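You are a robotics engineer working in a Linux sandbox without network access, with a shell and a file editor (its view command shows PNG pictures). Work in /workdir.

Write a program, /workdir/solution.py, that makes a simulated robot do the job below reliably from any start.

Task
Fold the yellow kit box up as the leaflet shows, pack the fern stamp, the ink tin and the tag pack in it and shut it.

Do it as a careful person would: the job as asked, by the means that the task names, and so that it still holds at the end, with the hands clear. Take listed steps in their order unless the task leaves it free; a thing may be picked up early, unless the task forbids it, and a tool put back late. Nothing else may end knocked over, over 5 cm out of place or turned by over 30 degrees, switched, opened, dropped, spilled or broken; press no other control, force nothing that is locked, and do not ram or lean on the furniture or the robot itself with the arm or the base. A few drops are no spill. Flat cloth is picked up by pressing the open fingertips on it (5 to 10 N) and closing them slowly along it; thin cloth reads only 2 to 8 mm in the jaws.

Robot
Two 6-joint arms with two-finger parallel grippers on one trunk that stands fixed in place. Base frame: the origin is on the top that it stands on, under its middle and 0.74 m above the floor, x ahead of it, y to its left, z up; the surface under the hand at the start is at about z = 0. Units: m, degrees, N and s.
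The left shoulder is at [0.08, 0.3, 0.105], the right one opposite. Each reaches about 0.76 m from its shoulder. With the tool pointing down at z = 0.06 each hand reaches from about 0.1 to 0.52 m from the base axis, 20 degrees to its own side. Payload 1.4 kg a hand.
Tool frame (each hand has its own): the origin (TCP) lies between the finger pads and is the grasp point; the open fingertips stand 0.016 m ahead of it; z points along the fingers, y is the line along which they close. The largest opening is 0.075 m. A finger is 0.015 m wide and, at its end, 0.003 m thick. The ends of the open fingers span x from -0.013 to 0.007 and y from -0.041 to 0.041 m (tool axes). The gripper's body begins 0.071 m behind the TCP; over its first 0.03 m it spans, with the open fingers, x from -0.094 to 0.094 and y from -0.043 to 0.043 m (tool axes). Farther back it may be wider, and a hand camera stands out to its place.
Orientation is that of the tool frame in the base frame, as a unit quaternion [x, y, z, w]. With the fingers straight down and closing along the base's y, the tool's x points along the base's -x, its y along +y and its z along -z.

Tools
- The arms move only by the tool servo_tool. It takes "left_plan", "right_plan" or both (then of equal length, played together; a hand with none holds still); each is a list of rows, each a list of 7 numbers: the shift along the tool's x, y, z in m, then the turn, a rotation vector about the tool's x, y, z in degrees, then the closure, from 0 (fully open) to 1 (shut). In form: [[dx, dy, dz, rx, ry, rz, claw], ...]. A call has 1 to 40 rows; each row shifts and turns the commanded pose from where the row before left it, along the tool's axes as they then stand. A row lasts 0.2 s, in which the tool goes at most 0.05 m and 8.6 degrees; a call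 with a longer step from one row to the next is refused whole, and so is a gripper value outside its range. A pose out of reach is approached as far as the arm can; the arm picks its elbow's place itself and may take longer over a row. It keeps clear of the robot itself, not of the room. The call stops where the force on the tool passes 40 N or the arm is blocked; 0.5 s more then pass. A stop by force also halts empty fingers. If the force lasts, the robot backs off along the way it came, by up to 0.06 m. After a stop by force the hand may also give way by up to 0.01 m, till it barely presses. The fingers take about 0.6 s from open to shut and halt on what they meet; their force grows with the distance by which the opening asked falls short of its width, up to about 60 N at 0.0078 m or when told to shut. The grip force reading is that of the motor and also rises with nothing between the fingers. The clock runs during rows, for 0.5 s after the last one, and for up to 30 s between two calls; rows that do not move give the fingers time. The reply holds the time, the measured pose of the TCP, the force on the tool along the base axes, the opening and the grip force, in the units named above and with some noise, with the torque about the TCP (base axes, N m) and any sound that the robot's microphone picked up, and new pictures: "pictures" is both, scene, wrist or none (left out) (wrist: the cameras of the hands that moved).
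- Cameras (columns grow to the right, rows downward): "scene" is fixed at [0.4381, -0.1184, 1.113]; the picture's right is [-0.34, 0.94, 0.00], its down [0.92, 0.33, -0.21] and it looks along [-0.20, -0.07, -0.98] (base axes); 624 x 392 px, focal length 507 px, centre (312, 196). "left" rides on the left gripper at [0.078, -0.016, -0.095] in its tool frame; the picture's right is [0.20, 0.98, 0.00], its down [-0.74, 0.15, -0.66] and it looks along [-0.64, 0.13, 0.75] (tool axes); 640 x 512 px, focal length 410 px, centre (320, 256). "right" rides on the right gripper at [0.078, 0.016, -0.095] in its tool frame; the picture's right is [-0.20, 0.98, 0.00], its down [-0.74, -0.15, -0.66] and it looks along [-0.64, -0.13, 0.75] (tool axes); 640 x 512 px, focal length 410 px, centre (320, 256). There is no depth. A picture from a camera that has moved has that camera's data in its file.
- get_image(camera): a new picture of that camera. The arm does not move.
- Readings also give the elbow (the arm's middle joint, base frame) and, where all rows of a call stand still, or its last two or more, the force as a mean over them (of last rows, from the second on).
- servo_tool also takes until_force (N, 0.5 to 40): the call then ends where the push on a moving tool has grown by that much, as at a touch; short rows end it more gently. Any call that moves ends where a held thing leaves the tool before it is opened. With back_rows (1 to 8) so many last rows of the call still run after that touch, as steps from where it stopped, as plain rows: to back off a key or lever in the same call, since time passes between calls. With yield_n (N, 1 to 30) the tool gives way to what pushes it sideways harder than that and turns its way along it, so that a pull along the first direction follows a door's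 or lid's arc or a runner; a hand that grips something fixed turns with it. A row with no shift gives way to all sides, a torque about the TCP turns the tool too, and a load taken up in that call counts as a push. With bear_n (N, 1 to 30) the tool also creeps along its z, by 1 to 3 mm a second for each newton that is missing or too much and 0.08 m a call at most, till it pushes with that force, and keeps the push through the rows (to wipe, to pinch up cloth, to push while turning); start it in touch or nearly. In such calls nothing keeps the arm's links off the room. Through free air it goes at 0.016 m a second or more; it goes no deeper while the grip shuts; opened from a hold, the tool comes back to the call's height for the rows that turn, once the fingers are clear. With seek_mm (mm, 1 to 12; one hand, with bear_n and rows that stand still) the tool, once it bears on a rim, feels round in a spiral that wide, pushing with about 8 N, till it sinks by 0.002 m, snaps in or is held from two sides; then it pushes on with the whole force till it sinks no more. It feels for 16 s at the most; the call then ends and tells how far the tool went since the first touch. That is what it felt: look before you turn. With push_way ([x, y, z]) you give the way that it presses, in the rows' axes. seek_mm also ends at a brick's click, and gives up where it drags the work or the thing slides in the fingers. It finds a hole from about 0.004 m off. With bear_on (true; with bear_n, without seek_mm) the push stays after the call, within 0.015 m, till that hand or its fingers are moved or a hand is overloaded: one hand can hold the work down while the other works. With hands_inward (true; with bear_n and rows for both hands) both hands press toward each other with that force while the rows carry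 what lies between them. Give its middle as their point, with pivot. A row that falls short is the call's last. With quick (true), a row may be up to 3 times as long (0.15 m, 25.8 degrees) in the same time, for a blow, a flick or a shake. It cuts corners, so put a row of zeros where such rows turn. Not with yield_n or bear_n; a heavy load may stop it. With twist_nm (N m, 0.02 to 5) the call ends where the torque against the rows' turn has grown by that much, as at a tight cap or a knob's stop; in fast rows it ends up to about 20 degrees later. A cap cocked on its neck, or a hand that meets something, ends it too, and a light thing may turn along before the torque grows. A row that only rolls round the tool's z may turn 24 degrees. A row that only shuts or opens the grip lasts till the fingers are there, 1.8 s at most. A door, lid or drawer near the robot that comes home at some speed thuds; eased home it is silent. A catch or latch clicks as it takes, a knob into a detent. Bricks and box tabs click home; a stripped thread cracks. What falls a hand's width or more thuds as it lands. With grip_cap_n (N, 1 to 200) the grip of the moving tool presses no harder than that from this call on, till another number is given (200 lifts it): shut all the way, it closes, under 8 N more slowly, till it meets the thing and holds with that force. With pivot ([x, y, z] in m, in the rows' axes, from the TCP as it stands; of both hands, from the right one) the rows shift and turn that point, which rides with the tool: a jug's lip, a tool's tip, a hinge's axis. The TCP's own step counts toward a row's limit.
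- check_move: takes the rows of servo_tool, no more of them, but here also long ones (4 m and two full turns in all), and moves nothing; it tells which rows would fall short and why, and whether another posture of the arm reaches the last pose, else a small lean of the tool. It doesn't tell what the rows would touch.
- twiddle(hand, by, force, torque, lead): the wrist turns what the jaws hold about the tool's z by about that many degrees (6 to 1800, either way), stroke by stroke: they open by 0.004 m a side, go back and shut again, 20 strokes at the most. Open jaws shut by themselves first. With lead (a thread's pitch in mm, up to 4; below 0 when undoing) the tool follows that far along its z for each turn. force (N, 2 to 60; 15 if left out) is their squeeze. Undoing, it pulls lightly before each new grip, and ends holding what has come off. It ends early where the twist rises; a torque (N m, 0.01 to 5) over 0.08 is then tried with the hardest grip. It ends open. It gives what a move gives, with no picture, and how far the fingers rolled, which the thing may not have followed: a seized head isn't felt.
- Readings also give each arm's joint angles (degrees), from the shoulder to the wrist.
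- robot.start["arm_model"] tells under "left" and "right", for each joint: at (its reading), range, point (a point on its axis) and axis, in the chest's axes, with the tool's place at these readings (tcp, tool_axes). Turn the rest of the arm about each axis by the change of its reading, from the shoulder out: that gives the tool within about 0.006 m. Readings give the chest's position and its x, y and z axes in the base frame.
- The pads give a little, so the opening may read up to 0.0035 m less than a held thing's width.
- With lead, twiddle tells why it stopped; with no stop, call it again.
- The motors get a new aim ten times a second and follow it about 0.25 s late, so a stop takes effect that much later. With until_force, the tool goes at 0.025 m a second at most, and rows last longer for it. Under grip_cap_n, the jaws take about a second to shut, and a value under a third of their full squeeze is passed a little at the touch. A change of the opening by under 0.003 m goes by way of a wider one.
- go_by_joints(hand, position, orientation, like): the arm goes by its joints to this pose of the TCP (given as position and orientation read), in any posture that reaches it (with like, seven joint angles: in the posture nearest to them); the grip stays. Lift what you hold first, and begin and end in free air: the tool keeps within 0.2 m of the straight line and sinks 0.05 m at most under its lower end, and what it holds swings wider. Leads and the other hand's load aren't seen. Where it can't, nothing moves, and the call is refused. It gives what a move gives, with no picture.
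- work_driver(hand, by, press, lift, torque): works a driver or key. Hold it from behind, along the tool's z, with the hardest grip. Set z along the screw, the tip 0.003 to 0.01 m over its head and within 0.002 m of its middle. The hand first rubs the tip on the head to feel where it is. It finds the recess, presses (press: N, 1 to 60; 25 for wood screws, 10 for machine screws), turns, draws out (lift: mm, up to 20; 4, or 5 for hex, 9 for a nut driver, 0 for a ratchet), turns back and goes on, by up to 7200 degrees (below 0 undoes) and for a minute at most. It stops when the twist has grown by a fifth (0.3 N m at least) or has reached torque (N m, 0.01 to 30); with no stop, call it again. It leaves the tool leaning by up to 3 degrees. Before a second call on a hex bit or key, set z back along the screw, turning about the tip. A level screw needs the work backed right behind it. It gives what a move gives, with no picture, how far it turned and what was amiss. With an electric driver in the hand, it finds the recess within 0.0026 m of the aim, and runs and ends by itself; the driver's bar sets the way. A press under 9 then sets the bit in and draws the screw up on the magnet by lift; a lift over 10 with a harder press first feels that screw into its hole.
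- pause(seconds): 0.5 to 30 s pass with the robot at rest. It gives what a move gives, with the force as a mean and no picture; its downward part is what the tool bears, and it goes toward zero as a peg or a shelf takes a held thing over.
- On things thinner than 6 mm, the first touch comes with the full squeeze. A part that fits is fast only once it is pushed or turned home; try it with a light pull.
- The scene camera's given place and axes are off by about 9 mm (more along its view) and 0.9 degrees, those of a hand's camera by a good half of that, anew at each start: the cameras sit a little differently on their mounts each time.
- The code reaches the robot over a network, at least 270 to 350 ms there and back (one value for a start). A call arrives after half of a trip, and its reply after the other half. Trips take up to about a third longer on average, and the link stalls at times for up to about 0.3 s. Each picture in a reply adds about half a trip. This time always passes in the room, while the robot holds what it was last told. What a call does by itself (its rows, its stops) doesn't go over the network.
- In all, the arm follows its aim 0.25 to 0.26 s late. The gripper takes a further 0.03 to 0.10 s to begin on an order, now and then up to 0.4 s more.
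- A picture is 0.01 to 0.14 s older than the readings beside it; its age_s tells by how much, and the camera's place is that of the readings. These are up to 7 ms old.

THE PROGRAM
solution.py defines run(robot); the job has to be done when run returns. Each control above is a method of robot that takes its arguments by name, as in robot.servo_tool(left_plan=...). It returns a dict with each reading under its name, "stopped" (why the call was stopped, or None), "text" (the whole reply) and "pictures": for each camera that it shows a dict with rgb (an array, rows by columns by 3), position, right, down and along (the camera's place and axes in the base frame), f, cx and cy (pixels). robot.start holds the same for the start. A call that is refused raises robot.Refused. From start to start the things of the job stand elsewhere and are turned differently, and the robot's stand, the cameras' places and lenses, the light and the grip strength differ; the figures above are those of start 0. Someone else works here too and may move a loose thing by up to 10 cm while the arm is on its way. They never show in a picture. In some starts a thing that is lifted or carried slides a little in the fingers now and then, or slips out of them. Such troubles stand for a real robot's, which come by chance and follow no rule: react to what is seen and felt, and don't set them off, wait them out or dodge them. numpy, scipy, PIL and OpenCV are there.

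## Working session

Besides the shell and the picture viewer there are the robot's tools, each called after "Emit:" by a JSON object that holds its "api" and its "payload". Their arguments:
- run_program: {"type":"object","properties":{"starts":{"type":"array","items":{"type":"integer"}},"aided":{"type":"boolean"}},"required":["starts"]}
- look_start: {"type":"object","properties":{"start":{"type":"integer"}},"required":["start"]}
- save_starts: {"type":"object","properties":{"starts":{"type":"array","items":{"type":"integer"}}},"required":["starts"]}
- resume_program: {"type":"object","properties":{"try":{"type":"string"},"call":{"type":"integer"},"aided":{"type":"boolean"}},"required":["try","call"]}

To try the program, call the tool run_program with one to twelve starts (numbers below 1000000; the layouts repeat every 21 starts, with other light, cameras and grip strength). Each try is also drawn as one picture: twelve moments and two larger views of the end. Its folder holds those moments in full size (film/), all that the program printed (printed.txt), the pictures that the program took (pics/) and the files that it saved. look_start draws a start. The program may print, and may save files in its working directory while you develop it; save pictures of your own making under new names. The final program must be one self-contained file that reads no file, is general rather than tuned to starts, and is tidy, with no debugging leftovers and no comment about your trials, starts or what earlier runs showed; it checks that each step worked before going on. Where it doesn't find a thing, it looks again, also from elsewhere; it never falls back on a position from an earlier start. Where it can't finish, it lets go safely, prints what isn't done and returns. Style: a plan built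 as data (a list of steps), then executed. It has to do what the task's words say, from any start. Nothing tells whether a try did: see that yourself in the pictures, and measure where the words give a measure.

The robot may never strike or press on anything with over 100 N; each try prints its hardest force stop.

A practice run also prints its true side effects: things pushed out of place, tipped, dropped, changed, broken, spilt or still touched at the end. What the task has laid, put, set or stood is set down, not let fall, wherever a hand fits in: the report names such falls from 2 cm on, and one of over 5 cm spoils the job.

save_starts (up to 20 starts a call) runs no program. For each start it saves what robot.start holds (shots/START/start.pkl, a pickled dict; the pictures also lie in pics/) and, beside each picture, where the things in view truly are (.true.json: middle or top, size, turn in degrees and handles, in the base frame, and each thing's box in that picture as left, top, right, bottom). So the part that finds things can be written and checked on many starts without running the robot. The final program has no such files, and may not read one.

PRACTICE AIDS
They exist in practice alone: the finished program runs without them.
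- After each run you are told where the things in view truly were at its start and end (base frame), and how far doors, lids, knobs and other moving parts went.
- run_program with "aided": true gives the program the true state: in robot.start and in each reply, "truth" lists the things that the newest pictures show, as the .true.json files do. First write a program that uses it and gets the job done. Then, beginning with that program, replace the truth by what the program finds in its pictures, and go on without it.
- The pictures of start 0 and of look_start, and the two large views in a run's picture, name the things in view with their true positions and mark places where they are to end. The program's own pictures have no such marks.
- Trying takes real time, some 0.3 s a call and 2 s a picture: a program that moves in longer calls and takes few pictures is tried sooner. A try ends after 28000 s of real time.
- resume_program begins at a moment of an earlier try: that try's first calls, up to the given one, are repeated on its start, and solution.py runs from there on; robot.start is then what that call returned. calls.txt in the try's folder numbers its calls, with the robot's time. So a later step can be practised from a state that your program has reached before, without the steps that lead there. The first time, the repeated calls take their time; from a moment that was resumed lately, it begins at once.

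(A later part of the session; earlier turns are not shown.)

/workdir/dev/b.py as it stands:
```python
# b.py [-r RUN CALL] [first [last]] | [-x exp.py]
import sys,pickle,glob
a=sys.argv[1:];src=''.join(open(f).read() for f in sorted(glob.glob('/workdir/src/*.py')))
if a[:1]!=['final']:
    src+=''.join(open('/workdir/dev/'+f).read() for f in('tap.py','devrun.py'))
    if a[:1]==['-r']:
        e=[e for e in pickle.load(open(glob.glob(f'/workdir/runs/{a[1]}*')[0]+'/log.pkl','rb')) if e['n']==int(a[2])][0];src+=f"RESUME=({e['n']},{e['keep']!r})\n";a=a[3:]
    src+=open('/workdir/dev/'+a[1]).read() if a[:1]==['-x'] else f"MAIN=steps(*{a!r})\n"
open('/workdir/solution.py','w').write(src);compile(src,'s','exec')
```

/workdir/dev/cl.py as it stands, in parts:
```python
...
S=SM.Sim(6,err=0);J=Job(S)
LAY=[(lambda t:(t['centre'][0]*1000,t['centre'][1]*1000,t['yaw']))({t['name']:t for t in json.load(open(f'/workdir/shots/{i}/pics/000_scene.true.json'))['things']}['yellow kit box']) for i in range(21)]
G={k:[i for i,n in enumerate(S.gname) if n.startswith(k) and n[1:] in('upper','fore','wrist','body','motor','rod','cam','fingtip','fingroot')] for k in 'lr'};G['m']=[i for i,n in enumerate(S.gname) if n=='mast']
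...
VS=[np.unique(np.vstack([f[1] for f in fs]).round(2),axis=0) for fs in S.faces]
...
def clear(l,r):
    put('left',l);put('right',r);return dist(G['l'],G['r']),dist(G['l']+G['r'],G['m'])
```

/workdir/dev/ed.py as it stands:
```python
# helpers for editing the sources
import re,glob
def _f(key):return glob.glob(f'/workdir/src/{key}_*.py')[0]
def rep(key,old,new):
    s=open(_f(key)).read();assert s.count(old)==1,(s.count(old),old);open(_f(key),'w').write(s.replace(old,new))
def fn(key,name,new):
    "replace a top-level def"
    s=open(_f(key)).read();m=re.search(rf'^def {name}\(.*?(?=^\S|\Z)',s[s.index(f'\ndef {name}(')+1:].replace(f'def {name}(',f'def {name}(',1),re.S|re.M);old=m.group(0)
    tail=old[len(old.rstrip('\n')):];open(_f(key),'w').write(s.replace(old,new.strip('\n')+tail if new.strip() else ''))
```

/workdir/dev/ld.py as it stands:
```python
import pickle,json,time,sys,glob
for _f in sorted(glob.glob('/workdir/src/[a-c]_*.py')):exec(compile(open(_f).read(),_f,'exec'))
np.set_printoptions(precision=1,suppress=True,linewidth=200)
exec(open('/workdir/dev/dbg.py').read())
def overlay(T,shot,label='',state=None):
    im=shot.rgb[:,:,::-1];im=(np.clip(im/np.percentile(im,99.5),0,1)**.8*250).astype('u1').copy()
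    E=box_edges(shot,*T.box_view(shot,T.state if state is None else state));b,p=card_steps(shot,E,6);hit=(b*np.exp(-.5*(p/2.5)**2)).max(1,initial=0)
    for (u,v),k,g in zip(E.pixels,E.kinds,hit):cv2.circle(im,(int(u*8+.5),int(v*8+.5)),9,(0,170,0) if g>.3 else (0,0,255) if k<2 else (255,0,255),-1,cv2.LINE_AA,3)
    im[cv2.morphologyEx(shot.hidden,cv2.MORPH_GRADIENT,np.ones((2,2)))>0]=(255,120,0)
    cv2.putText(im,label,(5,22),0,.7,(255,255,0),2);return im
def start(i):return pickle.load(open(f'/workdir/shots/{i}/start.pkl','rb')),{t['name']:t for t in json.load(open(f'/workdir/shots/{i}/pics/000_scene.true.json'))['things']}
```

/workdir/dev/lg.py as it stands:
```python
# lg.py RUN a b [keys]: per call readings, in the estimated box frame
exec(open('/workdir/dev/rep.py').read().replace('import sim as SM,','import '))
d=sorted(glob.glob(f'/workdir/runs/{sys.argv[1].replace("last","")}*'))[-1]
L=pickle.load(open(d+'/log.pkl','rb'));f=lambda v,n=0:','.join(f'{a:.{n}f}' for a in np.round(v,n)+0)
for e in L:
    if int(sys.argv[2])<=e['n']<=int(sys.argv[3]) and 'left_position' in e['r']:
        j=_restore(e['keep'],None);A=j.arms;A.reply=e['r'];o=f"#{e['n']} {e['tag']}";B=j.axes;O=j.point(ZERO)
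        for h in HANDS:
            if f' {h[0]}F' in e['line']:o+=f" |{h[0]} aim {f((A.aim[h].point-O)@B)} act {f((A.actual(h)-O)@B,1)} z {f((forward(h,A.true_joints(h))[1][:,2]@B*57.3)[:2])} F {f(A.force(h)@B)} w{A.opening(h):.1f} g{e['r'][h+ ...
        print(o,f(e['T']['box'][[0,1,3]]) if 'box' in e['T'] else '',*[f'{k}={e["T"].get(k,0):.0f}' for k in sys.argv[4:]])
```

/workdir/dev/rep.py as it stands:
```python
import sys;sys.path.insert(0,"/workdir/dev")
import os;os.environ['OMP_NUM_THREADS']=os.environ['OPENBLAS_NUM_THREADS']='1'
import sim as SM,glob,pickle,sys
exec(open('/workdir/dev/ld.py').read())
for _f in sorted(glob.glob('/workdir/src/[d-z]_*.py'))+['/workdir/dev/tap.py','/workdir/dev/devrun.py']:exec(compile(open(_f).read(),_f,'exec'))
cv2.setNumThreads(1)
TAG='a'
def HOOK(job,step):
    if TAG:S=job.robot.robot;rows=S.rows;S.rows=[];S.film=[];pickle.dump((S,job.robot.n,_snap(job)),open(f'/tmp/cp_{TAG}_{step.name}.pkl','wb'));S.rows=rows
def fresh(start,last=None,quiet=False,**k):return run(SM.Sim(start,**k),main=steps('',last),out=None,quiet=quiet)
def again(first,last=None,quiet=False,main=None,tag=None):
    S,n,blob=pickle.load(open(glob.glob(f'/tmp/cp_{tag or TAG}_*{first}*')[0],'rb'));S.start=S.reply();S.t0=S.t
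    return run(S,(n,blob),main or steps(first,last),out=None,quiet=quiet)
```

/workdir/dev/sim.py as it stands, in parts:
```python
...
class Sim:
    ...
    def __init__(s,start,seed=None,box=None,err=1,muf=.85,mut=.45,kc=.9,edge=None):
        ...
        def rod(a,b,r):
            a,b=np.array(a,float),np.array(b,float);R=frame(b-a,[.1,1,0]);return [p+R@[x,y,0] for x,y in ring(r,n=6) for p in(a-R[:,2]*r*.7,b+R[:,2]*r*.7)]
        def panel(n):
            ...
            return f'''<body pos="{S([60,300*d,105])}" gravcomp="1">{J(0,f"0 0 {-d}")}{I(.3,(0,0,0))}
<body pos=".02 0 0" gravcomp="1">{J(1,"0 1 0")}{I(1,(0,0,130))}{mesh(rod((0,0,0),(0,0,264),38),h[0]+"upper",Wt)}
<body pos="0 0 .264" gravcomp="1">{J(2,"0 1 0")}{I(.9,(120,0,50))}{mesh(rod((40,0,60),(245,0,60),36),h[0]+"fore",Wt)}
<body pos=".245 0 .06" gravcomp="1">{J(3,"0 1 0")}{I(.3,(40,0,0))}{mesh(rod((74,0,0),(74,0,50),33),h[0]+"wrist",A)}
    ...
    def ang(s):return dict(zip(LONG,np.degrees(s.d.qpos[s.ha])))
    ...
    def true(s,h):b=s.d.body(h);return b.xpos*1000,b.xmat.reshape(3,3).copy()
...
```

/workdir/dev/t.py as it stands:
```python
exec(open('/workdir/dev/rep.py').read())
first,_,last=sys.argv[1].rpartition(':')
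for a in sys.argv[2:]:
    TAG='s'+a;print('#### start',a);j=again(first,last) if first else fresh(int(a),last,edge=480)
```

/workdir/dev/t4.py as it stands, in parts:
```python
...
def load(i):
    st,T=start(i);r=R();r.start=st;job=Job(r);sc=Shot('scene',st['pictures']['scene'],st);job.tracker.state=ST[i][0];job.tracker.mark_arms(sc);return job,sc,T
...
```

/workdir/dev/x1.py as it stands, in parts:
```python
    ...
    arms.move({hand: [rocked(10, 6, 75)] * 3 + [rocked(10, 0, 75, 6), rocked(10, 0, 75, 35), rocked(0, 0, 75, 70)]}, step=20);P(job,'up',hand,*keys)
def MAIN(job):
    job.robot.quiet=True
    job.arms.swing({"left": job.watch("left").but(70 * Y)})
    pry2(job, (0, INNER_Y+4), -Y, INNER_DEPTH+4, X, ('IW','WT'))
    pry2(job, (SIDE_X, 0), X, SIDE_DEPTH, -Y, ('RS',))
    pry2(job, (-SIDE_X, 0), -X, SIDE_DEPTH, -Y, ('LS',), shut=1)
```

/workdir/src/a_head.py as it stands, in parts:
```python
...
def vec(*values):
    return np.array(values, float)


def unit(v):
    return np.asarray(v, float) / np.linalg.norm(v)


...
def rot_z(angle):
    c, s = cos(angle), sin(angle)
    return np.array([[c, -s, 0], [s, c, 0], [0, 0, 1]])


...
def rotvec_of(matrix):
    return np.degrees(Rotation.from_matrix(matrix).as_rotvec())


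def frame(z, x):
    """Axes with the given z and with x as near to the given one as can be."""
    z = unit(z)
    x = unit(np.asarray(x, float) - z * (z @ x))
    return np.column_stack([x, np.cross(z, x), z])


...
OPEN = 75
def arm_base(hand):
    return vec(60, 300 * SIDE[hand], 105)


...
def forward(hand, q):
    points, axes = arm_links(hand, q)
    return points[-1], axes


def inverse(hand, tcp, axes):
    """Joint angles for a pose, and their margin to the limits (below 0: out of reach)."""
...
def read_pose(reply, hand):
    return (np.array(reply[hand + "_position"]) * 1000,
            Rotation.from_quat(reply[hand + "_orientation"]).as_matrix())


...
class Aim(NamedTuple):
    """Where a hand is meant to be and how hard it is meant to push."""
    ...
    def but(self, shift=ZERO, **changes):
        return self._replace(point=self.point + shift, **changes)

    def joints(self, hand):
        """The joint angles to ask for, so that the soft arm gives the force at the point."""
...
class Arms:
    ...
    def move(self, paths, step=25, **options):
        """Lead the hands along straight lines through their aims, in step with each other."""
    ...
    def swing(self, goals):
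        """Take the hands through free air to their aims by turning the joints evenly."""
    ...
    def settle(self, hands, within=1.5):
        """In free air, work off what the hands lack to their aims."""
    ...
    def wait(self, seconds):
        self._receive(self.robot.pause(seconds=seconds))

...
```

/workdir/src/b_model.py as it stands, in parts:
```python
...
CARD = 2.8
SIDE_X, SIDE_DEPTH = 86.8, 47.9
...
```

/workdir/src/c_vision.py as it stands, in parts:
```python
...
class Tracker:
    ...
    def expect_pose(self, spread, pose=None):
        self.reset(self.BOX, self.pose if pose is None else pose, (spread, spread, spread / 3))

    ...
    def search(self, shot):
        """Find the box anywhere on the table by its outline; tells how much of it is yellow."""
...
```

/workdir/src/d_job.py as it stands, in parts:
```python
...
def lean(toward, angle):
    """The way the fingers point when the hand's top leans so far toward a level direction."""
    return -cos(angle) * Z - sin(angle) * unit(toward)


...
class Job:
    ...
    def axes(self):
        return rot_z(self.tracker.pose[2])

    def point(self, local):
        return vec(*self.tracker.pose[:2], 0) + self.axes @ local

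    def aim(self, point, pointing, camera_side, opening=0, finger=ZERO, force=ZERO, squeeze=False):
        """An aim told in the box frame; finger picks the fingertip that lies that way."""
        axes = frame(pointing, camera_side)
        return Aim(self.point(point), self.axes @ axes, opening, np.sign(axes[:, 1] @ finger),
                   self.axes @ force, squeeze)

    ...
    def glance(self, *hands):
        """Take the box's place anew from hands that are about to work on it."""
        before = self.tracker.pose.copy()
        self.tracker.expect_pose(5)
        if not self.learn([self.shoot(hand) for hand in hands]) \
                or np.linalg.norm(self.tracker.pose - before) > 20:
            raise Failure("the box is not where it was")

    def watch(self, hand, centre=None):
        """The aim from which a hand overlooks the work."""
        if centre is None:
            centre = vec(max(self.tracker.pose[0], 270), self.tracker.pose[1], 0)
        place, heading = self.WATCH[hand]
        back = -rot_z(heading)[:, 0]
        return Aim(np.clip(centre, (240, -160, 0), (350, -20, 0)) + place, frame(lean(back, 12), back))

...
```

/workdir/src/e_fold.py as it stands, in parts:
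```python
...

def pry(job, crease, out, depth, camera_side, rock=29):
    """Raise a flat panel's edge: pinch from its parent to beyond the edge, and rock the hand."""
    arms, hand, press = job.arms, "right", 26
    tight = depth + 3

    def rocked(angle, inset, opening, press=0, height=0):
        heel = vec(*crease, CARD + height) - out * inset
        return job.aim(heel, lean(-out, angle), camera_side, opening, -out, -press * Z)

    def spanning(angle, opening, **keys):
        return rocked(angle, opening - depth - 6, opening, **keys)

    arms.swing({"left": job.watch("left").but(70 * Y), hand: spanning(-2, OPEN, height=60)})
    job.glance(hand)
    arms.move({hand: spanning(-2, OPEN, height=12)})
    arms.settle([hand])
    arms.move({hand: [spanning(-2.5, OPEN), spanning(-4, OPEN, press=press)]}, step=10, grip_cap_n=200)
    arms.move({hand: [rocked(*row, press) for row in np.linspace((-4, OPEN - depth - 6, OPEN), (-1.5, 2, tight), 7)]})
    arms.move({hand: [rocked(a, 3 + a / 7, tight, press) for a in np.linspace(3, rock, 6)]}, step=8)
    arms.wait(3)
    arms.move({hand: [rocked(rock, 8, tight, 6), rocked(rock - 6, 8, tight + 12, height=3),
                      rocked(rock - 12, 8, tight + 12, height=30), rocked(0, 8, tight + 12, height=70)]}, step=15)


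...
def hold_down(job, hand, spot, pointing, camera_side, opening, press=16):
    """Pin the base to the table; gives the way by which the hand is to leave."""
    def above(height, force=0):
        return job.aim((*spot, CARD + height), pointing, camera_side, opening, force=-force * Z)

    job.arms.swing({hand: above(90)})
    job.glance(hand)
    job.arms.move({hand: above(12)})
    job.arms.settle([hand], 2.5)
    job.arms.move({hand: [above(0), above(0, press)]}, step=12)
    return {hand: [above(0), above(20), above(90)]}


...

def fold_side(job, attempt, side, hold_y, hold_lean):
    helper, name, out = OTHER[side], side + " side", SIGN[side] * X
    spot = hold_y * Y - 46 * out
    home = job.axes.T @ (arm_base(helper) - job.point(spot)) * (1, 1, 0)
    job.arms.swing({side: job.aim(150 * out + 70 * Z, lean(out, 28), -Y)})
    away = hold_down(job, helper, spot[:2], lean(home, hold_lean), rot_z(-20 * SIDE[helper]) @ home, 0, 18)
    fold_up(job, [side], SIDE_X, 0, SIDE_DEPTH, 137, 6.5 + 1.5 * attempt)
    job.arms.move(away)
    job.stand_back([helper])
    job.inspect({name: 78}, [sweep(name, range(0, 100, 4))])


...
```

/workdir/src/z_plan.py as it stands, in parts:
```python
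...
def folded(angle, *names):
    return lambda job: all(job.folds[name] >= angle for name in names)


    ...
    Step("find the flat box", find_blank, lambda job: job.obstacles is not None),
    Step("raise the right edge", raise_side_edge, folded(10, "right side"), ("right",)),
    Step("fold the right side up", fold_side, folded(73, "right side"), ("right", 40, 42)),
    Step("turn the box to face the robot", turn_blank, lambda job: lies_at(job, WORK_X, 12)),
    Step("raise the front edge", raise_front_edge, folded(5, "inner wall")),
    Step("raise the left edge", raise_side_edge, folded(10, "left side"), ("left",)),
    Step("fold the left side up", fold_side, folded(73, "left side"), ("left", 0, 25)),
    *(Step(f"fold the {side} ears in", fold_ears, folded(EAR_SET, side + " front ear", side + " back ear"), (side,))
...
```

```bash
cd /workdir/dev; cat > /tmp/a.py <<'E'
exec(open('/workdir/dev/cl.py').read())
rng=np.random.default_rng(1)
def rnd(h,p):
    home=unit((arm_base(h)-p)*(1,1,0));return Aim(p,frame(lean(rot_z(rng.uniform(-110,110))@home,rng.uniform(0,42)),rot_z(rng.uniform(-100,100))@home),rng.choice([0,75]))
ok=lambda h,a:inverse(h,a.tcp,a.axes)[1]>3
PR=[]
while len(PR)<260:
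    r=rnd('right',rng.uniform((190,-230,10),(420,-40,90)));l=rnd('left',r.point+rng.uniform((-130,0,-10),(90,0,50)));d=rot_z(rng.uniform(-25,25))@Y
    if not ok('right',r) or np.linalg.norm((r.point-arm_base('right'))[:2])<260:continue
    for s in range(380,-40,-30):
        if ok('left',l.but(d*s)) and clear(l.but(d*s),r)[0][0]<95:break
    a,b=l.but(d*(s+25)),l.but(d*(s-125))
    if ok('left',a) and ok('left',b) and min(clear(a,r)[1][0],clear(b,r)[1][0])>10 and np.linalg.norm((a.point-arm_base('left'))[:2])>240:PR.append(((r.tcp,r.axes,r.opening),(a.tcp,a.axes,a.opening),-d*4))
pickle.dump(PR,open('/tmp/pr.pkl','wb'))
open('/workdir/dev/e8.py','w').write(f'PR=pickle.loads({pickle.dumps(PR)!r})\n'+'''
def MAIN(job):
    job.tracker.expect_pose(1,(280,-100,-90));job.arms.swing({'left':job.watch('left').but(120*Y),'right':job.watch('right').but(80*X)});out=[]
    def row(h,g):p,R=job.arms.command[h];return [*(R.T@(g[0]-p)/1000),*rotvec_of(R.T@g[1]),1-g[2]/75]
    fl=lambda rows:[[float(a) for a in r] for r in rows]
    for r,l,d in PR:
        R,Lf=row('right',r),row('left',l)
        try:out.append(job.robot.robot.check_move(right_plan=fl([R]+[[0]*6+R[6:]]*39),left_plan=fl([[0]*6+Lf[6:],Lf]+[[*(l[1].T@d/1000),0,0,0,Lf[6]]]*38))['text'])
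        except Exception as e:out.append(repr(e))
    pickle.dump(out,open('probe.pkl','wb'))
''')
E
python3 /tmp/a.py; python3 b.py -x e8.py
```

```text
(no output)
```

Emit:
{"api": "run_program", "payload": {"starts": [6], "aided": true}}

```text
start 6: the program ran to its end; ended at 83 s after 261 calls; force stops 0; side effects: none; picture: runs/029_start6/film.png
truly, at the start (base frame, m): yellow kit box middle [0.281, -0.19, 0.002], turned 10.0 degrees; fern stamp middle [0.337, -0.471, 0.015], turned 87.0 degrees; yellow kit box inside top [0.28, -0.188, 0.003], turned 10.0 degrees; ink tin middle [0.249, -0.465, 0.015], turned 87.0 degrees; tag pack middle [0.161, -0.46, 0.015], turned 87.0 degrees; folded teal t-shirt middle [0.075, -0.675, 0.031], turned 91.0 degrees; orange t-shirt middle [0.325, -0.644, 0.032], its own corners (two of the hem, then the upper outer ends) [[0.293, -0.622, 0.001], [0.293, -0.642, 0.003], [0.341, -0.734, 0.001], [0.261, -0.582, 0.006]], the middle of its top edge [0.436, -0.61, 0.004], 21% lying open; folded teal t-shirt middle [0.065, -0.679, 0.01], turned 89.0 degrees; yellow t-shirt middle [0.3, 0.184, 0.032], its own corners (two of the hem, then the upper outer ends) [[0.332, 0.162, 0.001], [0.332, 0.182, 0.003], [0.284, 0.274, 0.001], [0.364, 0.122, 0.006]], the middle of its top edge [0.189, 0.15, 0.004], 21% lying open; goods board middle [0.249, -0.465, 0.003], turned 87.0 degrees; baren knob middle [0.205, -0.83, 0.017], turned -90.0 degrees; yellow kit box lid flap middle [0.23, 0.093, 0.003], turned to 0.0 degrees (shut 90.0, open 0.0); yellow kit box right lid wing middle [0.344, 0.024, 0.002], turned to -0.0 degrees (shut 90.0, open 0.0); baren cover middle [0.175, -0.935, 0.011], turned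 90.0 degrees; yellow kit box inner wall middle [0.308, -0.342, 0.002], turned to 0.0 degrees (shut 90.0, open 0.0); yellow kit box left front ear middle [0.19, -0.31, 0.002], turned to -0.0 degrees (shut 90.0, open 0.0)
truly, at the end (base frame, m): yellow kit box middle [0.281, -0.19, 0.002], turned 10.0 degrees; fern stamp middle [0.337, -0.471, 0.015], turned 87.0 degrees; yellow kit box inside top [0.28, -0.188, 0.003], turned 10.0 degrees; ink tin middle [0.249, -0.465, 0.015], turned 87.0 degrees; tag pack middle [0.161, -0.46, 0.015], turned 87.0 degrees; yellow t-shirt middle [0.3, 0.184, 0.032], its own corners (two of the hem, then the upper outer ends) [[0.332, 0.162, 0.001], [0.332, 0.182, 0.003], [0.284, 0.274, 0.001], [0.364, 0.122, 0.006]], the middle of its top edge [0.189, 0.15, 0.004], 21% lying open; yellow kit box front wall middle [0.299, -0.289, 0.002], turned to -0.0 degrees (shut 90.0, open 0.0); yellow kit box left side middle [0.172, -0.209, 0.002], turned to 0.0 degrees (shut 90.0, open 0.0); yellow kit box wall top middle [0.303, -0.316, 0.002], turned to 0.0 degrees (shut 90.0, open 0.0); yellow kit box left front ear middle [0.19, -0.31, 0.002], turned to -0.0 degrees (shut 90.0, open 0.0); yellow kit box inner wall middle [0.308, -0.342, 0.002], turned to 0.0 degrees (shut 90.0, open 0.0); yellow kit box lid flap middle [0.23, 0.093, 0.003], turned to 0.0 degrees (shut 90.0, open 0.0); yellow kit box back wall middle [0.263, -0.09, 0.002], turned to 0.1 degrees (shut 90.0, open 0.0); yellow kit box right side middle [0.39, -0.17, 0.002], turned to -0.0 degrees (shut 90.0, open 0.0); yellow kit box right front ear middle [0.408, -0.271, 0.002], turned to -0.0 degrees (shut 90.0, open 0.0); yellow kit box left back ear middle [0.154, -0.11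, 0.002], turned to 0.0 degrees (shut 90.0, open 0.0)
truly, parts that move: yellow kit box lid flap turns from 90 (shut) to 0 (open) degrees: 0 at the start, 0 to 0 on the way, 0 at the end; yellow kit box right lid wing turns from 90 (shut) to 0 (open) degrees: -0 at the start, -0 to -0 on the way, -0 at the end; yellow kit box inner wall turns from 90 (shut) to 0 (open) degrees: 0 at the start, 0 to 0 on the way, 0 at the end; yellow kit box left front ear turns from 90 (shut) to 0 (open) degrees: -0 at the start, -0 to -0 on the way, -0 at the end; yellow kit box front wall turns from 90 (shut) to 0 (open) degrees: -0 at the start, -0 to -0 on the way, -0 at the end; yellow kit box wall top turns from 90 (shut) to 0 (open) degrees: 0 at the start, 0 to 0 on the way, 0 at the end; yellow kit box left side turns from 90 (shut) to 0 (open) degrees: 0 at the start, 0 to 0 on the way, 0 at the end; yellow kit box back wall turns from 90 (shut) to 0 (open) degrees: 0.1 at the start, 0.1 to 0.1 on the way, 0.1 at the end
```

```bash
cd /workdir; ./o; python3 -c "
import pickle
o=pickle.load(open('runs/029_start6/probe.pkl','rb'))
for t in o[:4]:print(t[:330])"
```

```text
runs/029_start6
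== @1 end t=3.7
every row is in reach
every row is in reach
left hand would fall short: row 28, 29, 30, 31, 32, 33, 34, 35, 36, 37, 38, 39, 40 (row 28: the arm would meet the other arm; short by 0.004 m and 0.0 degrees; another posture of the arm reaches the last pose)
left hand would fall short: row 31, 32, 33, 34, 35, 36, 37, 38, 39, 40 (row 31: the arm would meet the other arm; short by 0.006 m and 0.0 degrees; another posture of the arm reaches the last pose)
```

```bash
cd /workdir/dev; cat > /tmp/a.py <<'E'
exec(open('/workdir/dev/cl.py').read())
import re,collections
PR=pickle.load(open('/tmp/pr.pkl','rb'));O=pickle.load(open('/workdir/runs/029_start6/probe.pkl','rb'))
A=lambda g,s=0:Aim(g[0]+16*g[1][:,2]+s,g[1],g[2]);by=collections.defaultdict(list);free=collections.defaultdict(list);oth=collections.Counter();D=[]
for (r,l,d),t in zip(PR,O):
    m=re.match(r'left hand would fall short: row (\d+).*?: (the arm would meet the other arm)',t)
    if m and 'right hand' not in t and int(m[1])>3:
        k=int(m[1])-2.5;c=clear(A(l,d*k),A(r))[0];by[tuple(sorted((c[1][1:],c[2][1:])))].append(c[0]);D.append((A(l,d*k),A(r),1))
    elif t.startswith('every'):c=min(clear(A(l,d*k),A(r))[0] for k in(20,29,38));free[tuple(sorted((c[1][1:],c[2][1:])))].append(c[0]);D.append((A(l,d*38),A(r),0))
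    else:
        oth[t[:5]+re.search(r'\(row \d+: (.*?);',t)[1]]+=1
        if 'body' in t and t[0]=='l':k=int(re.search(r'row (\d+)',t)[1])-2.5;print(k,clear(A(l,d*k),A(r)))
for k in by:print(k,sorted(by[k]),'free',sorted(free.get(k,[]))[:4])
print(oth);pickle.dump([(tuple(a),tuple(b),c) for a,b,c in D],open('/tmp/D.pkl','wb'))
E
python3 /tmp/a.py
```

```text
('body', 'fingroot') [-42, -40, -27, -26, -24, -23, -19, -16, -16, -15, -14, -13, -12, -7, -7, -7, -6, -5, -4, -4, -3, 1, 2, 3, 4, 5, 7, 7, 11, 13, 13, 15, 16, 16, 23] free [-37, -31, -30, -29]
('cam', 'cam') [18] free [-9, -9, 46]
('wrist', 'wrist') [9, 11, 12, 13, 14, 17, 17, 18, 18, 18, 18, 18, 20, 20, 21, 21, 23, 23, 24, 24, 25] free [18]
('body', 'body') [-18, -11, -10, -8, -4, -4, -3, -3, 1, 3, 3, 10, 12, 13] free [-27, -23, -22, -21]
('fingroot', 'fingroot') [-20, -19, -16, -15, -13, -13, -12, -12, -10, -2, 0, 2, 3, 7, 9, 12] free [-25, -20, -19, -16]
('cam', 'wrist') [-5, -4, -2, -1, 1, 10, 11, 17] free [8, 10, 13]
('fingroot', 'wrist') [-5, -3, 15, 21] free []
('fingroot', 'motor') [-25, 11] free []
('body', 'wrist') [-5, 2, 3, 4, 5, 11, 13, 14, 19, 22] free [15, 16]
('fore', 'wrist') [16, 23, 29] free []
('fingroot', 'rod') [-4] free [-4, -1]
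('body', 'cam') [14] free [-28, -27, -27, -24]
('cam', 'motor') [1] free [-27, -22, -15, -13]
('body', 'fingtip') [-22, -21, -9] free [-7]
('motor', 'wrist') [10, 27] free []
('body', 'rod') [3] free [-15, -11]
('fore', 'fore') [4, 16] free []
('fingroot', 'fingtip') [-18, -10] free [8]
('cam', 'fingroot') [13, 13] free [-18, -18, -17, -16]
Counter({'left the arm would meet the other arm': 1})
```

```bash
cd /workdir/dev; sed -i 's/rod((0,0,0),(0,0,264),38)/rod((0,0,0),(0,0,264),42)/; s/rod((40,0,60),(245,0,60),36)/rod((0,0,0),(245,0,60),44)/; s/ring(r,n=6) for p/ring(r,n=8) for p/' sim.py
cat > /tmp/a.py <<'E'
exec(open('/workdir/dev/cl.py').read())
L=pickle.load(open('/workdir/runs/028_start15/log.pkl','rb'));e=[e for e in L if e['n']==66][0]
def A(p,R):return Aim(p+16*R[:,2],R)
print(clear(A(*read_pose(e['r'],'left')),A(*read_pose(e['r'],'right'))))
PR=[]
for sx,sy,ln,sw,y in((-46,40,42,25,0),(-46,50,45,40,-10),(-60,50,45,40,-10),(-30,50,45,40,-10)):
  o=[];m=[];z=[]
  for p in LAY:
    J.tracker.expect_pose(1,p);spot=vec(sx,sy,3);home=unit(J.axes.T@(arm_base('left')-J.point(spot))*(1,1,0))
    l=J.aim(spot,lean(home,ln),home);l=l.but(axes=l.axes@rot_z(sw))
    c=[clear(l.but(s*(.3*Z-l.axes[:,2])),J.aim(pt,lean(X,28),-Y)) for s,pt in((50,(150,y,70)),(0,(147,y,5)),(0,(87,y,35)),(0,(62,y,25)))];o.append(min(a for a,b in c));m.append(min(b for a,b in c))
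    z.append(min(((VS[i]@S.d.geom_xmat[i].reshape(3,3).T+S.d.geom_xpos[i]*1000)[:,2].min().round(),S.gname[i]) for i in G['l'] if 'tip' not in S.gname[i]))
    if (sx,sy)==(-46,50):
      for pt in((147,y,5),(62,y,25)):r=J.aim(pt,lean(X,28),-Y);d=J.axes@home;PR.append(((*forward('right',r.joints('right')),0),(l.tcp+60*d,l.axes,0),-4*d))
  print(sx,sy,ln,sw,[a[0] for a in o],min(o),min(m),min(z))
s=open('e8.py').read().split('\n',1)[1];open('e8.py','w').write(f'PR=pickle.loads({pickle.dumps(PR)!r})\n'+s)
E
python3 /tmp/a.py; python3 b.py -x e8.py
```

```text
((32, 'lwrist', 'rfore'), (85, 'lfore', 'mast'))
-46 40 42 25 [34, 79, 59, 76, 44, 78, 49, 41, 78, 67, 80, 81, 72, 83, 81, 19, 80, 82, 67, 79, 59] (19, 'lwrist', 'rupper') (18, 'lbody', 'mast') (np.float64(16.0), 'lcam')
-46 50 45 40 [43, 88, 68, 95, 52, 97, 72, 47, 85, 75, 102, 101, 79, 95, 100, 34, 102, 91, 81, 99, 78] (34, 'lfingroot', 'rupper') (-7, 'lbody', 'mast') (np.float64(13.0), 'lcam')
-60 50 45 40 [38, 99, 75, 108, 63, 111, 67, 58, 96, 86, 115, 114, 90, 105, 115, 26, 115, 103, 79, 113, 80] (26, 'lbody', 'rupper') (-18, 'lbody', 'mast') (np.float64(13.0), 'lcam')
-30 50 45 40 [49, 75, 56, 78, 41, 80, 61, 36, 73, 63, 85, 86, 67, 81, 85, 43, 85, 78, 70, 82, 64] (36, 'lbody', 'rbody') (6, 'lbody', 'mast') (np.float64(13.0), 'lcam')
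```

```bash
cd /workdir/dev; cat > /tmp/e.py <<'E'
exec(open('ed.py').read())
fn('e','pry','''
def pry(job, crease, out, depth, camera_side, rock=29):
    """Raise a flat panel's edge: pinch from its parent to beyond the edge, and rock the hand."""
    arms, hand, press = job.arms, "right", 20

    def rocked(angle, opening, press=0, height=0, gap=5):
        heel = vec(*crease, CARD + height) - out * (opening - depth - gap + max(0, angle) / 7)
        return job.aim(heel, lean(-out, angle), camera_side, opening, -out, -press * Z)

    arms.swing({"left": job.watch("left").but(70 * Y), hand: rocked(-2, OPEN, height=60)})
    job.glance(hand)
    arms.move({hand: rocked(-2, OPEN, height=12)})
    arms.settle([hand])
    arms.move({hand: [rocked(-2.5, OPEN, height=-2), rocked(-4, OPEN, press * .8)]}, step=10, grip_cap_n=200)
    arms.move({hand: [rocked(*row, press * .8) for row in np.linspace((-4, OPEN), (-1.5, depth + 12), 5)]
               + [rocked(angle, depth + span, press, gap=2) for angle, span in (
                   (1, 12), (2, 8.5), (12, 8.5), (13, 5), (22, 5), (23, 1.5), (rock, 1.5))]}, step=8)
    arms.wait(3)
    arms.move({hand: [rocked(rock, depth + 1.5, 6, gap=0), rocked(rock - 6, depth + 14, height=3, gap=11),
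                      rocked(rock - 12, depth + 14, height=30, gap=9), rocked(0, depth + 14, height=70, gap=7)]},
              step=15)
''')
rep('e','''        return job.aim((*spot, CARD + height), pointing, camera_side, opening, force=-force * Z)
''','''        point = vec(*spot, CARD + min(height, 20)) - pointing * max(0, height - 20)
        return job.aim(point, pointing, camera_side, opening, force=-force * Z)
''')
rep('e','[above(0), above(0, press)]','[above(-2), above(0, press)]')
rep('e','def fold_side(job, attempt, side, hold_y, hold_lean):','def fold_side(job, attempt, side, spot, hold_lean):')
rep('e','''    spot = hold_y * Y - 46 * out
    home = job.axes.T @ (arm_base(helper) - job.point(spot))''','''    home = job.axes.T @ (arm_base(helper) - job.point((*spot, 0)))''')
rep('e','helper, spot[:2], lean','helper, spot, lean')
rep('z','("right", 40, 42)','("right", (-34, 48), 43)');rep('z','("left", 0, 25)','("left", (46, 0), 25)')
rep('z','folded(10, "right side"), ("right",))','folded(10, "right side"), ("right",), 5)');rep('z','folded(10, "left side"), ("left",))','folded(10, "left side"), ("left",), 5)');rep('z','folded(5, "inner wall"))','folded(5, "inner wall"), tries=5)')
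E
python3 /tmp/e.py; python3 t.py 'turn' 12 > /tmp/o1 & python3 t.py 'turn' 15 > /tmp/o2; wait; cat /tmp/o1 /tmp/o2 | grep -v 'IW-mount' | cut -c1-130;  python3 b.py
```

```text
#### start 12
== @0 find the flat box
#2 find_blank t4 lF5,0,4 w75 rF3,-3,6 w75  box=156,-109,2,2,0  
#5 find_blank t11 lF1,-6,3 w75  t-shirt=250,280,0,0,0  
   @10 see3 0.85 -4.2,-2.2,-0.4
#13 find_blank t27 rF3,3,4 w75  box=155,-107,3,2,1  
#19 find_blank t36  t-shirt=251,282,0,0,0  
== @21 raise the right edge
#26 pry t51 rF-2,1,22 w49  FW=0  
#31 inspect t61  LBE=2  
   @33 see3 0.96 -0.6,1.0,-0.1 RS~0
#38 pry t72 rF0,0,21 w50  box=157,-106,2,2,0 RS=36 {'LBE-mast': 3} 
#40 pry t78 rF-5,-4,-2 w62  RS=16  
   @45 see3 0.95 -0.7,0.9,-0.1 RS~17
== @45 fold the right side up
#57 fold_up t110  box=158,-107,2,2,0  
   @65 see3 0.95 -1.7,0.9,-0.0 RS~17
#76 fold_up t146 rF10,2,5 w-0  RBE=-3 RFE=-3 RS=128  
#77 fold_up t152  RBE=-7 RFE=-5 RS=131 {'LBE-mast': 3} 
#78 fold_up t155 rF-3,0,-2 w-0  RBE=0 RFE=0 RS=76  
#85 inspect t166  LBE=2  
   @85 see3 0.95 -2.2,0.4,0.1 RS~73(76)
#87 hold_down t172 lF1,-5,0 w-0  box=157,-107,3,4,1  
   @88 see1 0.75 -3.9,1.8,0.4
#90 hold_down t177 lF-2,3,23 w-0  LBE=0  
   @92 see1 0.73 -3.1,1.4,0.2
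#95 settle t182 rF-4,-1,-2 w-0  WT=-6  
#97 fold_up t193  box=158,-109,2,4,1  
#98 fold_up t196 rF-3,0,-2 w-0  RS=72  
#99 fold_side t199 lF2,-3,-2 w-0  FW=-2 LBE=2  
   @105 see3 0.95 -2.7,0.7,0.2 RS~70(72)
NOT DONE fold the right side up
== @105 end t=206.2
#### start 15
== @0 find the flat box
   @3 see1 0.96 11.1,-3.5,0.7
   @10 see3 0.97 8.9,-1.6,0.5
   @19 see3 0.98 3.2,-1.8,-0.1
== @21 raise the right edge
#27 pry t54 rF3,1,23 w49  box=242,-213,1,23,0  
   @34 see3 0.98 0.7,-0.9,-0.2 RS~-0
#40 pry t80 rF1,1,24 w49  box=245,-212,1,24,0  
   @47 see3 0.98 0.6,-0.7,-0.3 RS~-0
#52 pry t104 rF1,0,24 w49  box=248,-212,1,24,0  
   @59 see3 0.98 0.5,-0.7,-0.3 RS~-0
#64 pry t129 rF1,1,22 w49  box=253,-210,1,24,0  
   @71 see3 0.97 0.2,-0.6,-0.3 RS~0
   @83 see3 0.98 0.0,-0.6,-0.3 RS~0
NOT DONE raise the right edge
== @83 end t=165.2
```

```bash
cd /workdir/dev; cat > tr.py <<'E'
exec(open('/workdir/dev/rep.py').read())
TAG=None
import mujoco
for st in sys.argv[1:]:
    j=again('raise the right',main=lambda job:pry(job,(SIDE_X,0),X,SIDE_DEPTH,-Y),tag='s'+st,quiet=True);S=j.robot.robot
    last=None
    for t,q in S.rows:
        S.d.qpos[:]=q;mujoco.mj_kinematics(S.m,S.d);Pp,R=S.true('right');w=q[S.fa['right']].sum()*1000
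        b=S.d.body('base');B=b.xmat.reshape(3,3);o=b.xpos*[1000,1000,0]
        tips=np.array(sorted([tuple((Pp+R@[0,s*w/2,16]-o)@B) for s in(1,-1)]));z=R[:,2]@B*57.3
        if tips[0][2]<8 and z[0]<6 and (last is None or np.abs(tips-last).max()>2):last=tips;print(f'{t:.1f} heel {tips[0][0]:.1f},{tips[0][2]:.1f} toe {tips[1][0]:.1f},{tips[1][2]:.1f} tilt {z[0]:.1f} RS {S.ang()["RS"]:.1f}')
E
python3 tr.py 15
```

```text
== @29 end t=60.7
48.3 heel 66.4,4.1 toe 141.3,0.8 tilt -2.5 RS -0.0
50.1 heel 70.3,3.5 toe 141.1,0.1 tilt -2.7 RS 0.0
50.3 heel 73.8,2.9 toe 140.9,0.2 tilt -2.3 RS 0.1
50.5 heel 74.2,2.7 toe 138.0,0.1 tilt -2.3 RS 0.1
50.7 heel 74.6,2.7 toe 134.7,0.2 tilt -2.4 RS 0.1
51.1 heel 74.6,2.7 toe 134.7,2.9 tilt 0.3 RS 3.4
51.3 heel 78.1,2.7 toe 134.7,4.0 tilt 1.3 RS 4.7
51.5 heel 78.1,2.8 toe 134.5,6.1 tilt 3.3 RS 7.1
51.7 heel 78.1,2.9 toe 134.2,8.7 tilt 5.9 RS 10.3
```

```bash
cd /workdir/dev; sed -i 's/z\[0\]<6 and/2<z[0]<30 and/' tr.py; python3 tr.py 15 | head -12
```

```text
== @29 end t=60.7
51.5 heel 78.1,2.8 toe 134.5,6.1 tilt 3.3 RS 7.1
51.7 heel 78.1,2.9 toe 134.2,8.7 tilt 5.9 RS 10.3
51.9 heel 78.1,3.0 toe 133.7,11.3 tilt 8.4 RS 13.3
52.1 heel 78.0,3.1 toe 133.1,13.8 tilt 10.9 RS 0.9
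52.3 heel 78.0,3.2 toe 129.5,14.0 tilt 11.8 RS 0.4
52.7 heel 78.0,3.3 toe 128.4,17.8 tilt 15.8 RS 0.4
52.9 heel 78.0,3.4 toe 127.7,19.9 tilt 18.0 RS 0.4
53.1 heel 77.9,3.5 toe 127.0,22.0 tilt 20.2 RS 0.4
53.3 heel 77.9,3.6 toe 123.5,21.4 tilt 20.9 RS 0.4
53.7 heel 77.8,3.8 toe 121.3,25.8 tilt 25.9 RS 0.4
59.0 heel 77.5,3.9 toe 125.1,28.4 tilt 26.2 RS 0.1
```

Emit:
{"api": "run_program", "payload": {"starts": [12,15], "aided": true}}

```text
start 12: the program ran to its end; ended at 175 s after 85 calls; force stops 0; side effects: none; picture: runs/030_start12/film.png
truly, at the start (base frame, m): yellow kit box middle [0.163, -0.112, 0.002], turned -1.0 degrees; fern stamp middle [0.371, -0.436, 0.015], turned 90.0 degrees; yellow kit box inside top [0.163, -0.11, 0.003], turned -1.0 degrees; ink tin middle [0.283, -0.436, 0.015], turned 90.0 degrees; tag pack middle [0.195, -0.435, 0.015], turned 90.0 degrees; orange t-shirt middle [0.272, -0.6, 0.03], its own corners (two of the hem, then the upper outer ends) [[0.243, -0.572, 0.001], [0.243, -0.592, 0.003], [0.291, -0.685, 0.001], [0.211, -0.532, 0.006]], the middle of its top edge [0.385, -0.558, 0.006], 21% lying open; yellow t-shirt middle [0.25, 0.234, 0.032], its own corners (two of the hem, then the upper outer ends) [[0.282, 0.212, 0.001], [0.282, 0.232, 0.003], [0.234, 0.324, 0.001], [0.314, 0.172, 0.006]], the middle of its top edge [0.138, 0.2, 0.004], 21% lying open; folded teal t-shirt middle [0.025, -0.625, 0.031], turned 91.0 degrees; baren knob middle [0.155, -0.78, 0.017], turned -90.0 degrees; folded teal t-shirt middle [0.015, -0.629, 0.01], turned 89.0 degrees; goods board middle [0.283, -0.436, 0.003], turned 90.0 degrees; yellow kit box right lid wing middle [0.265, 0.086, 0.002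], turned to -0.0 degrees (shut 90.0, open 0.0); yellow kit box lid flap middle [0.166, 0.175, 0.003], turned to 0.0 degrees (shut 90.0, open 0.0); yellow kit box lid middle [0.165, 0.084, 0.002], turned to 0.4 degrees (shut 90.0, open 0.0); yellow kit box right back ear middle [0.274, -0.013, 0.002], turned to -0.0 degrees (shut 90.0, open 0.0); yellow kit box inner wall middle [0.161, -0.267, 0.002], turned to 0.0 degrees (shut 90.0, open 0.0)
truly, at the end (base frame, m): yellow kit box middle [0.159, -0.108, 0.002], turned -1.0 degrees; fern stamp middle [0.371, -0.436, 0.015], turned 90.0 degrees; yellow kit box inside top [0.159, -0.107, 0.003], turned -1.0 degrees; ink tin middle [0.283, -0.436, 0.015], turned 90.0 degrees; tag pack middle [0.195, -0.435, 0.015], turned 90.0 degrees; yellow kit box inner wall middle [0.157, -0.264, 0.002], turned to -0.1 degrees (shut 90.0, open 0.0); yellow kit box wall top middle [0.157, -0.237, 0.002], turned to -0.1 degrees (shut 90.0, open 0.0); yellow kit box right lid wing middle [0.261, 0.09, 0.003], turned to -0.0 degrees (shut 90.0, open 0.0); yellow kit box lid middle [0.161, 0.088, 0.003], turned to 0.4 degrees (shut 90.0, open 0.0); yellow kit box front wall middle [0.157, -0.209, 0.002], turned to 0.6 degrees (shut 90.0, open 0.0); yellow kit box lid flap middle [0.162, 0.179, 0.004], turned to 0.3 degrees (shut 90.0, open 0.0); yellow kit box right front ear middle [0.268, -0.212, 0.003], turned to 0.4 degrees (shut 90.0, open 0.0); yellow t-shirt middle [0.249, 0.234, 0.032], its own corners (two of the hem, then the upper outer ends) [[0.282, 0.212, 0.001], [0.282, 0.232, 0.003], [0.234, 0.324, 0.001], [0.314, 0.171, 0.006]], the middle of its top edge [0.136, 0.202, 0.006], 21% lying open; yellow kit box back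 wall middle [0.16, -0.008, 0.002], turned to 0.3 degrees (shut 90.0, open 0.0); yellow kit box right back ear middle [0.27, -0.01, 0.003], turned to 0.4 degrees (shut 90.0, open 0.0); yellow kit box left front ear middle [0.047, -0.209, 0.002], turned to 0.3 degrees (shut 90.0, open 0.0)
truly, parts that move: yellow kit box right lid wing turns from 90 (shut) to 0 (open) degrees: -0 at the start, -0 to -0 on the way, -0 at the end; yellow kit box lid flap turns from 90 (shut) to 0 (open) degrees: 0 at the start, 0 to 0.3 on the way, 0.3 at the end; yellow kit box lid turns from 90 (shut) to 0 (open) degrees: 0.4 at the start, 0.3 to 0.7 on the way, 0.4 at the end; yellow kit box right back ear turns from 90 (shut) to 0 (open) degrees: -0 at the start, -0 to 0.5 on the way, 0.4 at the end; yellow kit box inner wall turns from 90 (shut) to 0 (open) degrees: 0 at the start, -0.1 to 0 on the way, -0.1 at the end; yellow kit box back wall turns from 90 (shut) to 0 (open) degrees: 0.2 at the start, 0.1 to 0.3 on the way, 0.3 at the end; yellow kit box right side turns from 90 (shut) to 0 (open) degrees: -0 at the start, -0 to 3.3 on the way, 3.3 at the end; yellow kit box left side turns from 90 (shut) to 0 (open) degrees: -0 at the start, -0 to -0 on the way, -0 at the end

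start 15: the program ran to its end; ended at 187 s after 90 calls; force stops 1, the hardest at 40 N; side effects: none; picture: runs/030_start15/film.png
truly, at the start (base frame, m): yellow kit box middle [0.24, -0.214, 0.002], turned 23.0 degrees; fern stamp middle [0.382, -0.492, 0.015], turned 89.0 degrees; yellow kit box inside top [0.239, -0.212, 0.003], turned 23.0 degrees; ink tin middle [0.294, -0.49, 0.015], turned 89.0 degrees; tag pack middle [0.206, -0.488, 0.015], turned 89.0 degrees; folded teal t-shirt middle [0.075, -0.675, 0.031], turned 91.0 degrees; orange t-shirt middle [0.325, -0.644, 0.032], its own corners (two of the hem, then the upper outer ends) [[0.293, -0.622, 0.001], [0.293, -0.642, 0.003], [0.341, -0.734, 0.001], [0.261, -0.582, 0.006]], the middle of its top edge [0.436, -0.61, 0.004], 21% lying open; folded teal t-shirt middle [0.065, -0.679, 0.01], turned 89.0 degrees; yellow t-shirt middle [0.3, 0.184, 0.032], its own corners (two of the hem, then the upper outer ends) [[0.332, 0.162, 0.001], [0.332, 0.182, 0.003], [0.284, 0.274, 0.001], [0.364, 0.122, 0.006]], the middle of its top edge [0.189, 0.15, 0.004], 21% lying open; goods board middle [0.294, -0.49, 0.003], turned 89.0 degrees; baren knob middle [0.205, -0.83, 0.017], turned -90.0 degrees; yellow kit box left front ear middle [0.178, -0.351, 0.002], turned to -0.0 degrees (shut 90.0, open 0.0); yellow kit box inner wall middle [0.3, -0.357, 0.002], turned to 0.0 degrees (shut 90.0, open 0.0); baren cover middle [0.175, -0.935, 0.011], turned 90.0 degrees; yellow kit box wall top middle [0.29, -0.332, 0.002], turned to -0.0 degrees (shut 90.0, open 0.0); yellow kit box right lid wing middle [0.255, 0.009, 0.002], turned to 0.0 degrees (shut 90.0, open 0.0)
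truly, at the end (base frame, m): yellow kit box middle [0.251, -0.21, 0.002], turned 24.0 degrees; fern stamp middle [0.382, -0.492, 0.015], turned 89.0 degrees; yellow kit box inside top [0.25, -0.208, 0.003], turned 24.0 degrees; ink tin middle [0.294, -0.49, 0.015], turned 89.0 degrees; tag pack middle [0.206, -0.488, 0.015], turned 89.0 degrees; yellow kit box right lid wing middle [0.263, 0.013, 0.002], turned to 0.1 degrees (shut 90.0, open 0.0); yellow kit box left side middle [0.15, -0.254, 0.002], turned to 0.1 degrees (shut 90.0, open 0.0); yellow kit box left front ear middle [0.191, -0.348, 0.002], turned to 0.3 degrees (shut 90.0, open 0.0); yellow kit box lid flap middle [0.135, 0.053, 0.002], turned to 0.0 degrees (shut 90.0, open 0.0); yellow kit box lid middle [0.172, -0.03, 0.002], turned to 0.0 degrees (shut 90.0, open 0.0); yellow kit box front wall middle [0.292, -0.302, 0.002], turned to 0.5 degrees (shut 90.0, open 0.0); yellow t-shirt middle [0.3, 0.184, 0.032], its own corners (two of the hem, then the upper outer ends) [[0.332, 0.162, 0.001], [0.332, 0.182, 0.003], [0.284, 0.274, 0.001], [0.364, 0.122, 0.006]], the middle of its top edge [0.189, 0.15, 0.004], 21% lying open; yellow kit box wall top middle [0.303, -0.327, 0.002], turned to -0.1 degrees (shut 90.0, open 0.0); yellow kit box left back ear middle [0.11, -0.163, 0.002], turned to 0.3 degrees (shut 90.0, open 0.0); yellow kit box right back ear middle [0.312, -0.074, 0.002], turned to 0.3 degrees (shut 90.0, open 0.0); yellow kit box inner wall middle [0.314, -0.352, 0.002], turned to -0.1 degrees (shut 90.0, open 0.0)
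truly, parts that move: yellow kit box left front ear turns from 90 (shut) to 0 (open) degrees: -0 at the start, -0 to 0.4 on the way, 0.3 at the end; yellow kit box inner wall turns from 90 (shut) to 0 (open) degrees: 0 at the start, -0.1 to 0 on the way, -0.1 at the end; yellow kit box wall top turns from 90 (shut) to 0 (open) degrees: -0 at the start, -0.1 to -0 on the way, -0.1 at the end; yellow kit box right lid wing turns from 90 (shut) to 0 (open) degrees: 0 at the start, 0 to 0.1 on the way, 0.1 at the end; yellow kit box back wall turns from 90 (shut) to 0 (open) degrees: -0 at the start, -0 to 0.1 on the way, -0 at the end; yellow kit box right side turns from 90 (shut) to 0 (open) degrees: 0 at the start, 0 to 0.8 on the way, 0.1 at the end; yellow kit box left side turns from 90 (shut) to 0 (open) degrees: 0 at the start, 0 to 0.1 on the way, 0.1 at the end; yellow kit box right back ear turns from 90 (shut) to 0 (open) degrees: 0 at the start, 0 to 0.3 on the way, 0.3 at the end
```

```bash
cd /workdir; cut -c1-160 runs/030_start12/out.txt runs/030_start15/out.txt
```

```text
== @0 find the flat box
   @3 see1 0.84 4.3,-22.0,0.2
   @10 see3 0.92 -8.3,-3.8,0.4
   @19 see3 0.84 -6.3,-1.7,0.5
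== @21 raise the right edge
   @23 see1 0.82 -8.9,-3.6,0.8
   @36 see3 0.92 -6.7,-1.2,-0.0 RS~-2(0)
   @38 see1 0.82 -7.6,-1.2,0.3
   @49 see3 0.93 -6.7,-0.7,-1.0 RS~-2
   @51 see1 0.82 -7.4,0.2,-0.8
   @61 see3 0.92 -5.8,-1.1,-1.1 RS~-2(0)
   @63 see1 0.83 -6.4,0.6,-1.0
#66 pry t136 rF-1,1,19 w48  box=161,-110,2,-1,0 RS=2  
   @73 see3 0.93 -5.6,-0.8,-0.4 RS~-0
   @75 see1 0.83 -6.4,1.2,-0.4
#78 pry t161 rF0,1,20 w48  box=159,-108,2,-1,0 RS=3  
   @85 see3 0.93 -5.7,-1.7,-0.6 RS~2
NOT DONE raise the right edge
== @85 end t=172.6
== @0 find the flat box
   @3 see1 0.96 -2.7,-10.6,-0.2
   @10 see3 0.94 -9.0,-2.4,0.3
== @21 raise the right edge
#28 pry t62 rF0,1,18 w49  box=242,-213,2,23,0  
   @35 see3 0.94 -0.7,1.3,0.5 RS~-1
#41 pry t90 rF-2,-1,20 w48  box=244,-212,2,23,0  
   @48 see3 0.95 -0.4,1.0,0.4 RS~-1
#54 pry t116 rF0,0,0 w72   stopped in row 9 (right hand): the force on the tool passed its limit at 40 N (the readings are from after the stop); the commanded p
raise the right edge: a move fell short: stopped in row 9 (right hand): the force on the tool passed its limit at 40 N (the readings are from after the stop); t
#70 pry t144 rF0,2,16 w49  box=248,-210,2,24,0  
   @77 see3 0.94 -0.1,0.6,-0.4 RS~-1
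#85 pry t180 rF-1,0,-1 w62  box=251,-210,2,24,0  
   @90 see3 0.94 0.2,0.3,-0.3 RS~-1
NOT DONE raise the right edge
== @90 end t=185.3
```

```bash
cd /workdir/dev; python3 lg.py 030_start15 22 86 RS | grep -E 'pry \|r aim .*,3 ' | cut -c1-110; python3 lg.py 030_start12 22 86 RS | grep -E 'pry \|r aim .*,3 '| cut -c1-110
```

```text
#27 pry |r aim 65,0,3 act 68.5,2.5,1.2 z -3,0 F -3,-1,15 w75.0 g0 240,-214,23 RS=0
#28 pry |r aim 83,0,3 act 75.7,3.5,-0.6 z 26,1 F 0,1,18 w48.6 g0 242,-213,23 RS=0
#40 pry |r aim 65,0,3 act 64.9,0.5,3.3 z -3,0 F -7,0,17 w74.4 g0 242,-213,23 RS=0
#41 pry |r aim 83,0,3 act 73.9,1.5,-1.6 z 26,0 F -2,0,20 w48.4 g0 244,-212,23 RS=0
#53 pry |r aim 65,0,3 act 64.1,1.7,3.4 z -3,0 F -4,-1,16 w74.5 g0 245,-212,23 RS=0
#54 pry |r aim 83,0,3 act 80.9,-0.8,5.0 z 1,0 F 0,0,0 w72.0 g0 245,-212,23 RS=1
#69 pry |r aim 65,0,3 act 69.0,1.9,2.5 z -2,1 F -5,-1,12 w74.5 g0 245,-211,23 RS=1
#70 pry |r aim 83,0,3 act 76.4,3.0,1.2 z 27,2 F 1,1,16 w48.6 g0 248,-210,24 RS=0
#82 pry |r aim 65,0,3 act 65.6,-0.1,2.3 z -3,0 F -6,1,18 w74.4 g0 248,-211,24 RS=0
#83 pry |r aim 83,0,3 act 73.9,0.9,-1.4 z 26,0 F -2,2,21 w48.8 g0 249,-210,24 RS=0
#28 pry |r aim 65,0,3 act 67.2,0.9,1.8 z -2,0 F -1,0,15 w75.2 g0 163,-112,-1 RS=0
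#29 pry |r aim 83,0,3 act 76.9,3.3,2.2 z 26,1 F 0,1,17 w48.8 g0 164,-111,-1 RS=0
#41 pry |r aim 65,0,3 act 65.3,-0.9,2.3 z -3,0 F -2,-1,17 w75.2 g0 163,-112,-1 RS=0
#42 pry |r aim 83,0,3 act 75.2,1.4,2.1 z 26,1 F -1,1,19 w48.8 g0 164,-111,0 RS=0
#53 pry |r aim 65,0,3 act 64.8,-1.3,2.1 z -3,-1 F -5,-1,16 w74.8 g0 164,-112,0 RS=0
#54 pry |r aim 83,0,3 act 75.4,1.0,2.6 z 26,1 F -1,-1,20 w48.8 g0 163,-111,0 RS=0
#65 pry |r aim 65,0,3 act 65.3,-1.7,2.9 z -3,0 F -5,0,17 w74.4 g0 163,-111,0 RS=0
#66 pry |r aim 83,0,3 act 77.4,1.7,2.8 z 26,1 F -1,1,19 w48.4 g0 161,-110,-1 RS=2
#77 pry |r aim 65,0,3 act 65.0,-1.5,2.8 z -3,0 F -5,-1,16 w74.4 g0 161,-110,-1 RS=2
#78 pry |r aim 83,0,3 act 77.2,1.5,2.7 z 27,1 F -1,1,20 w48.4 g0 159,-108,-1 RS=3
```

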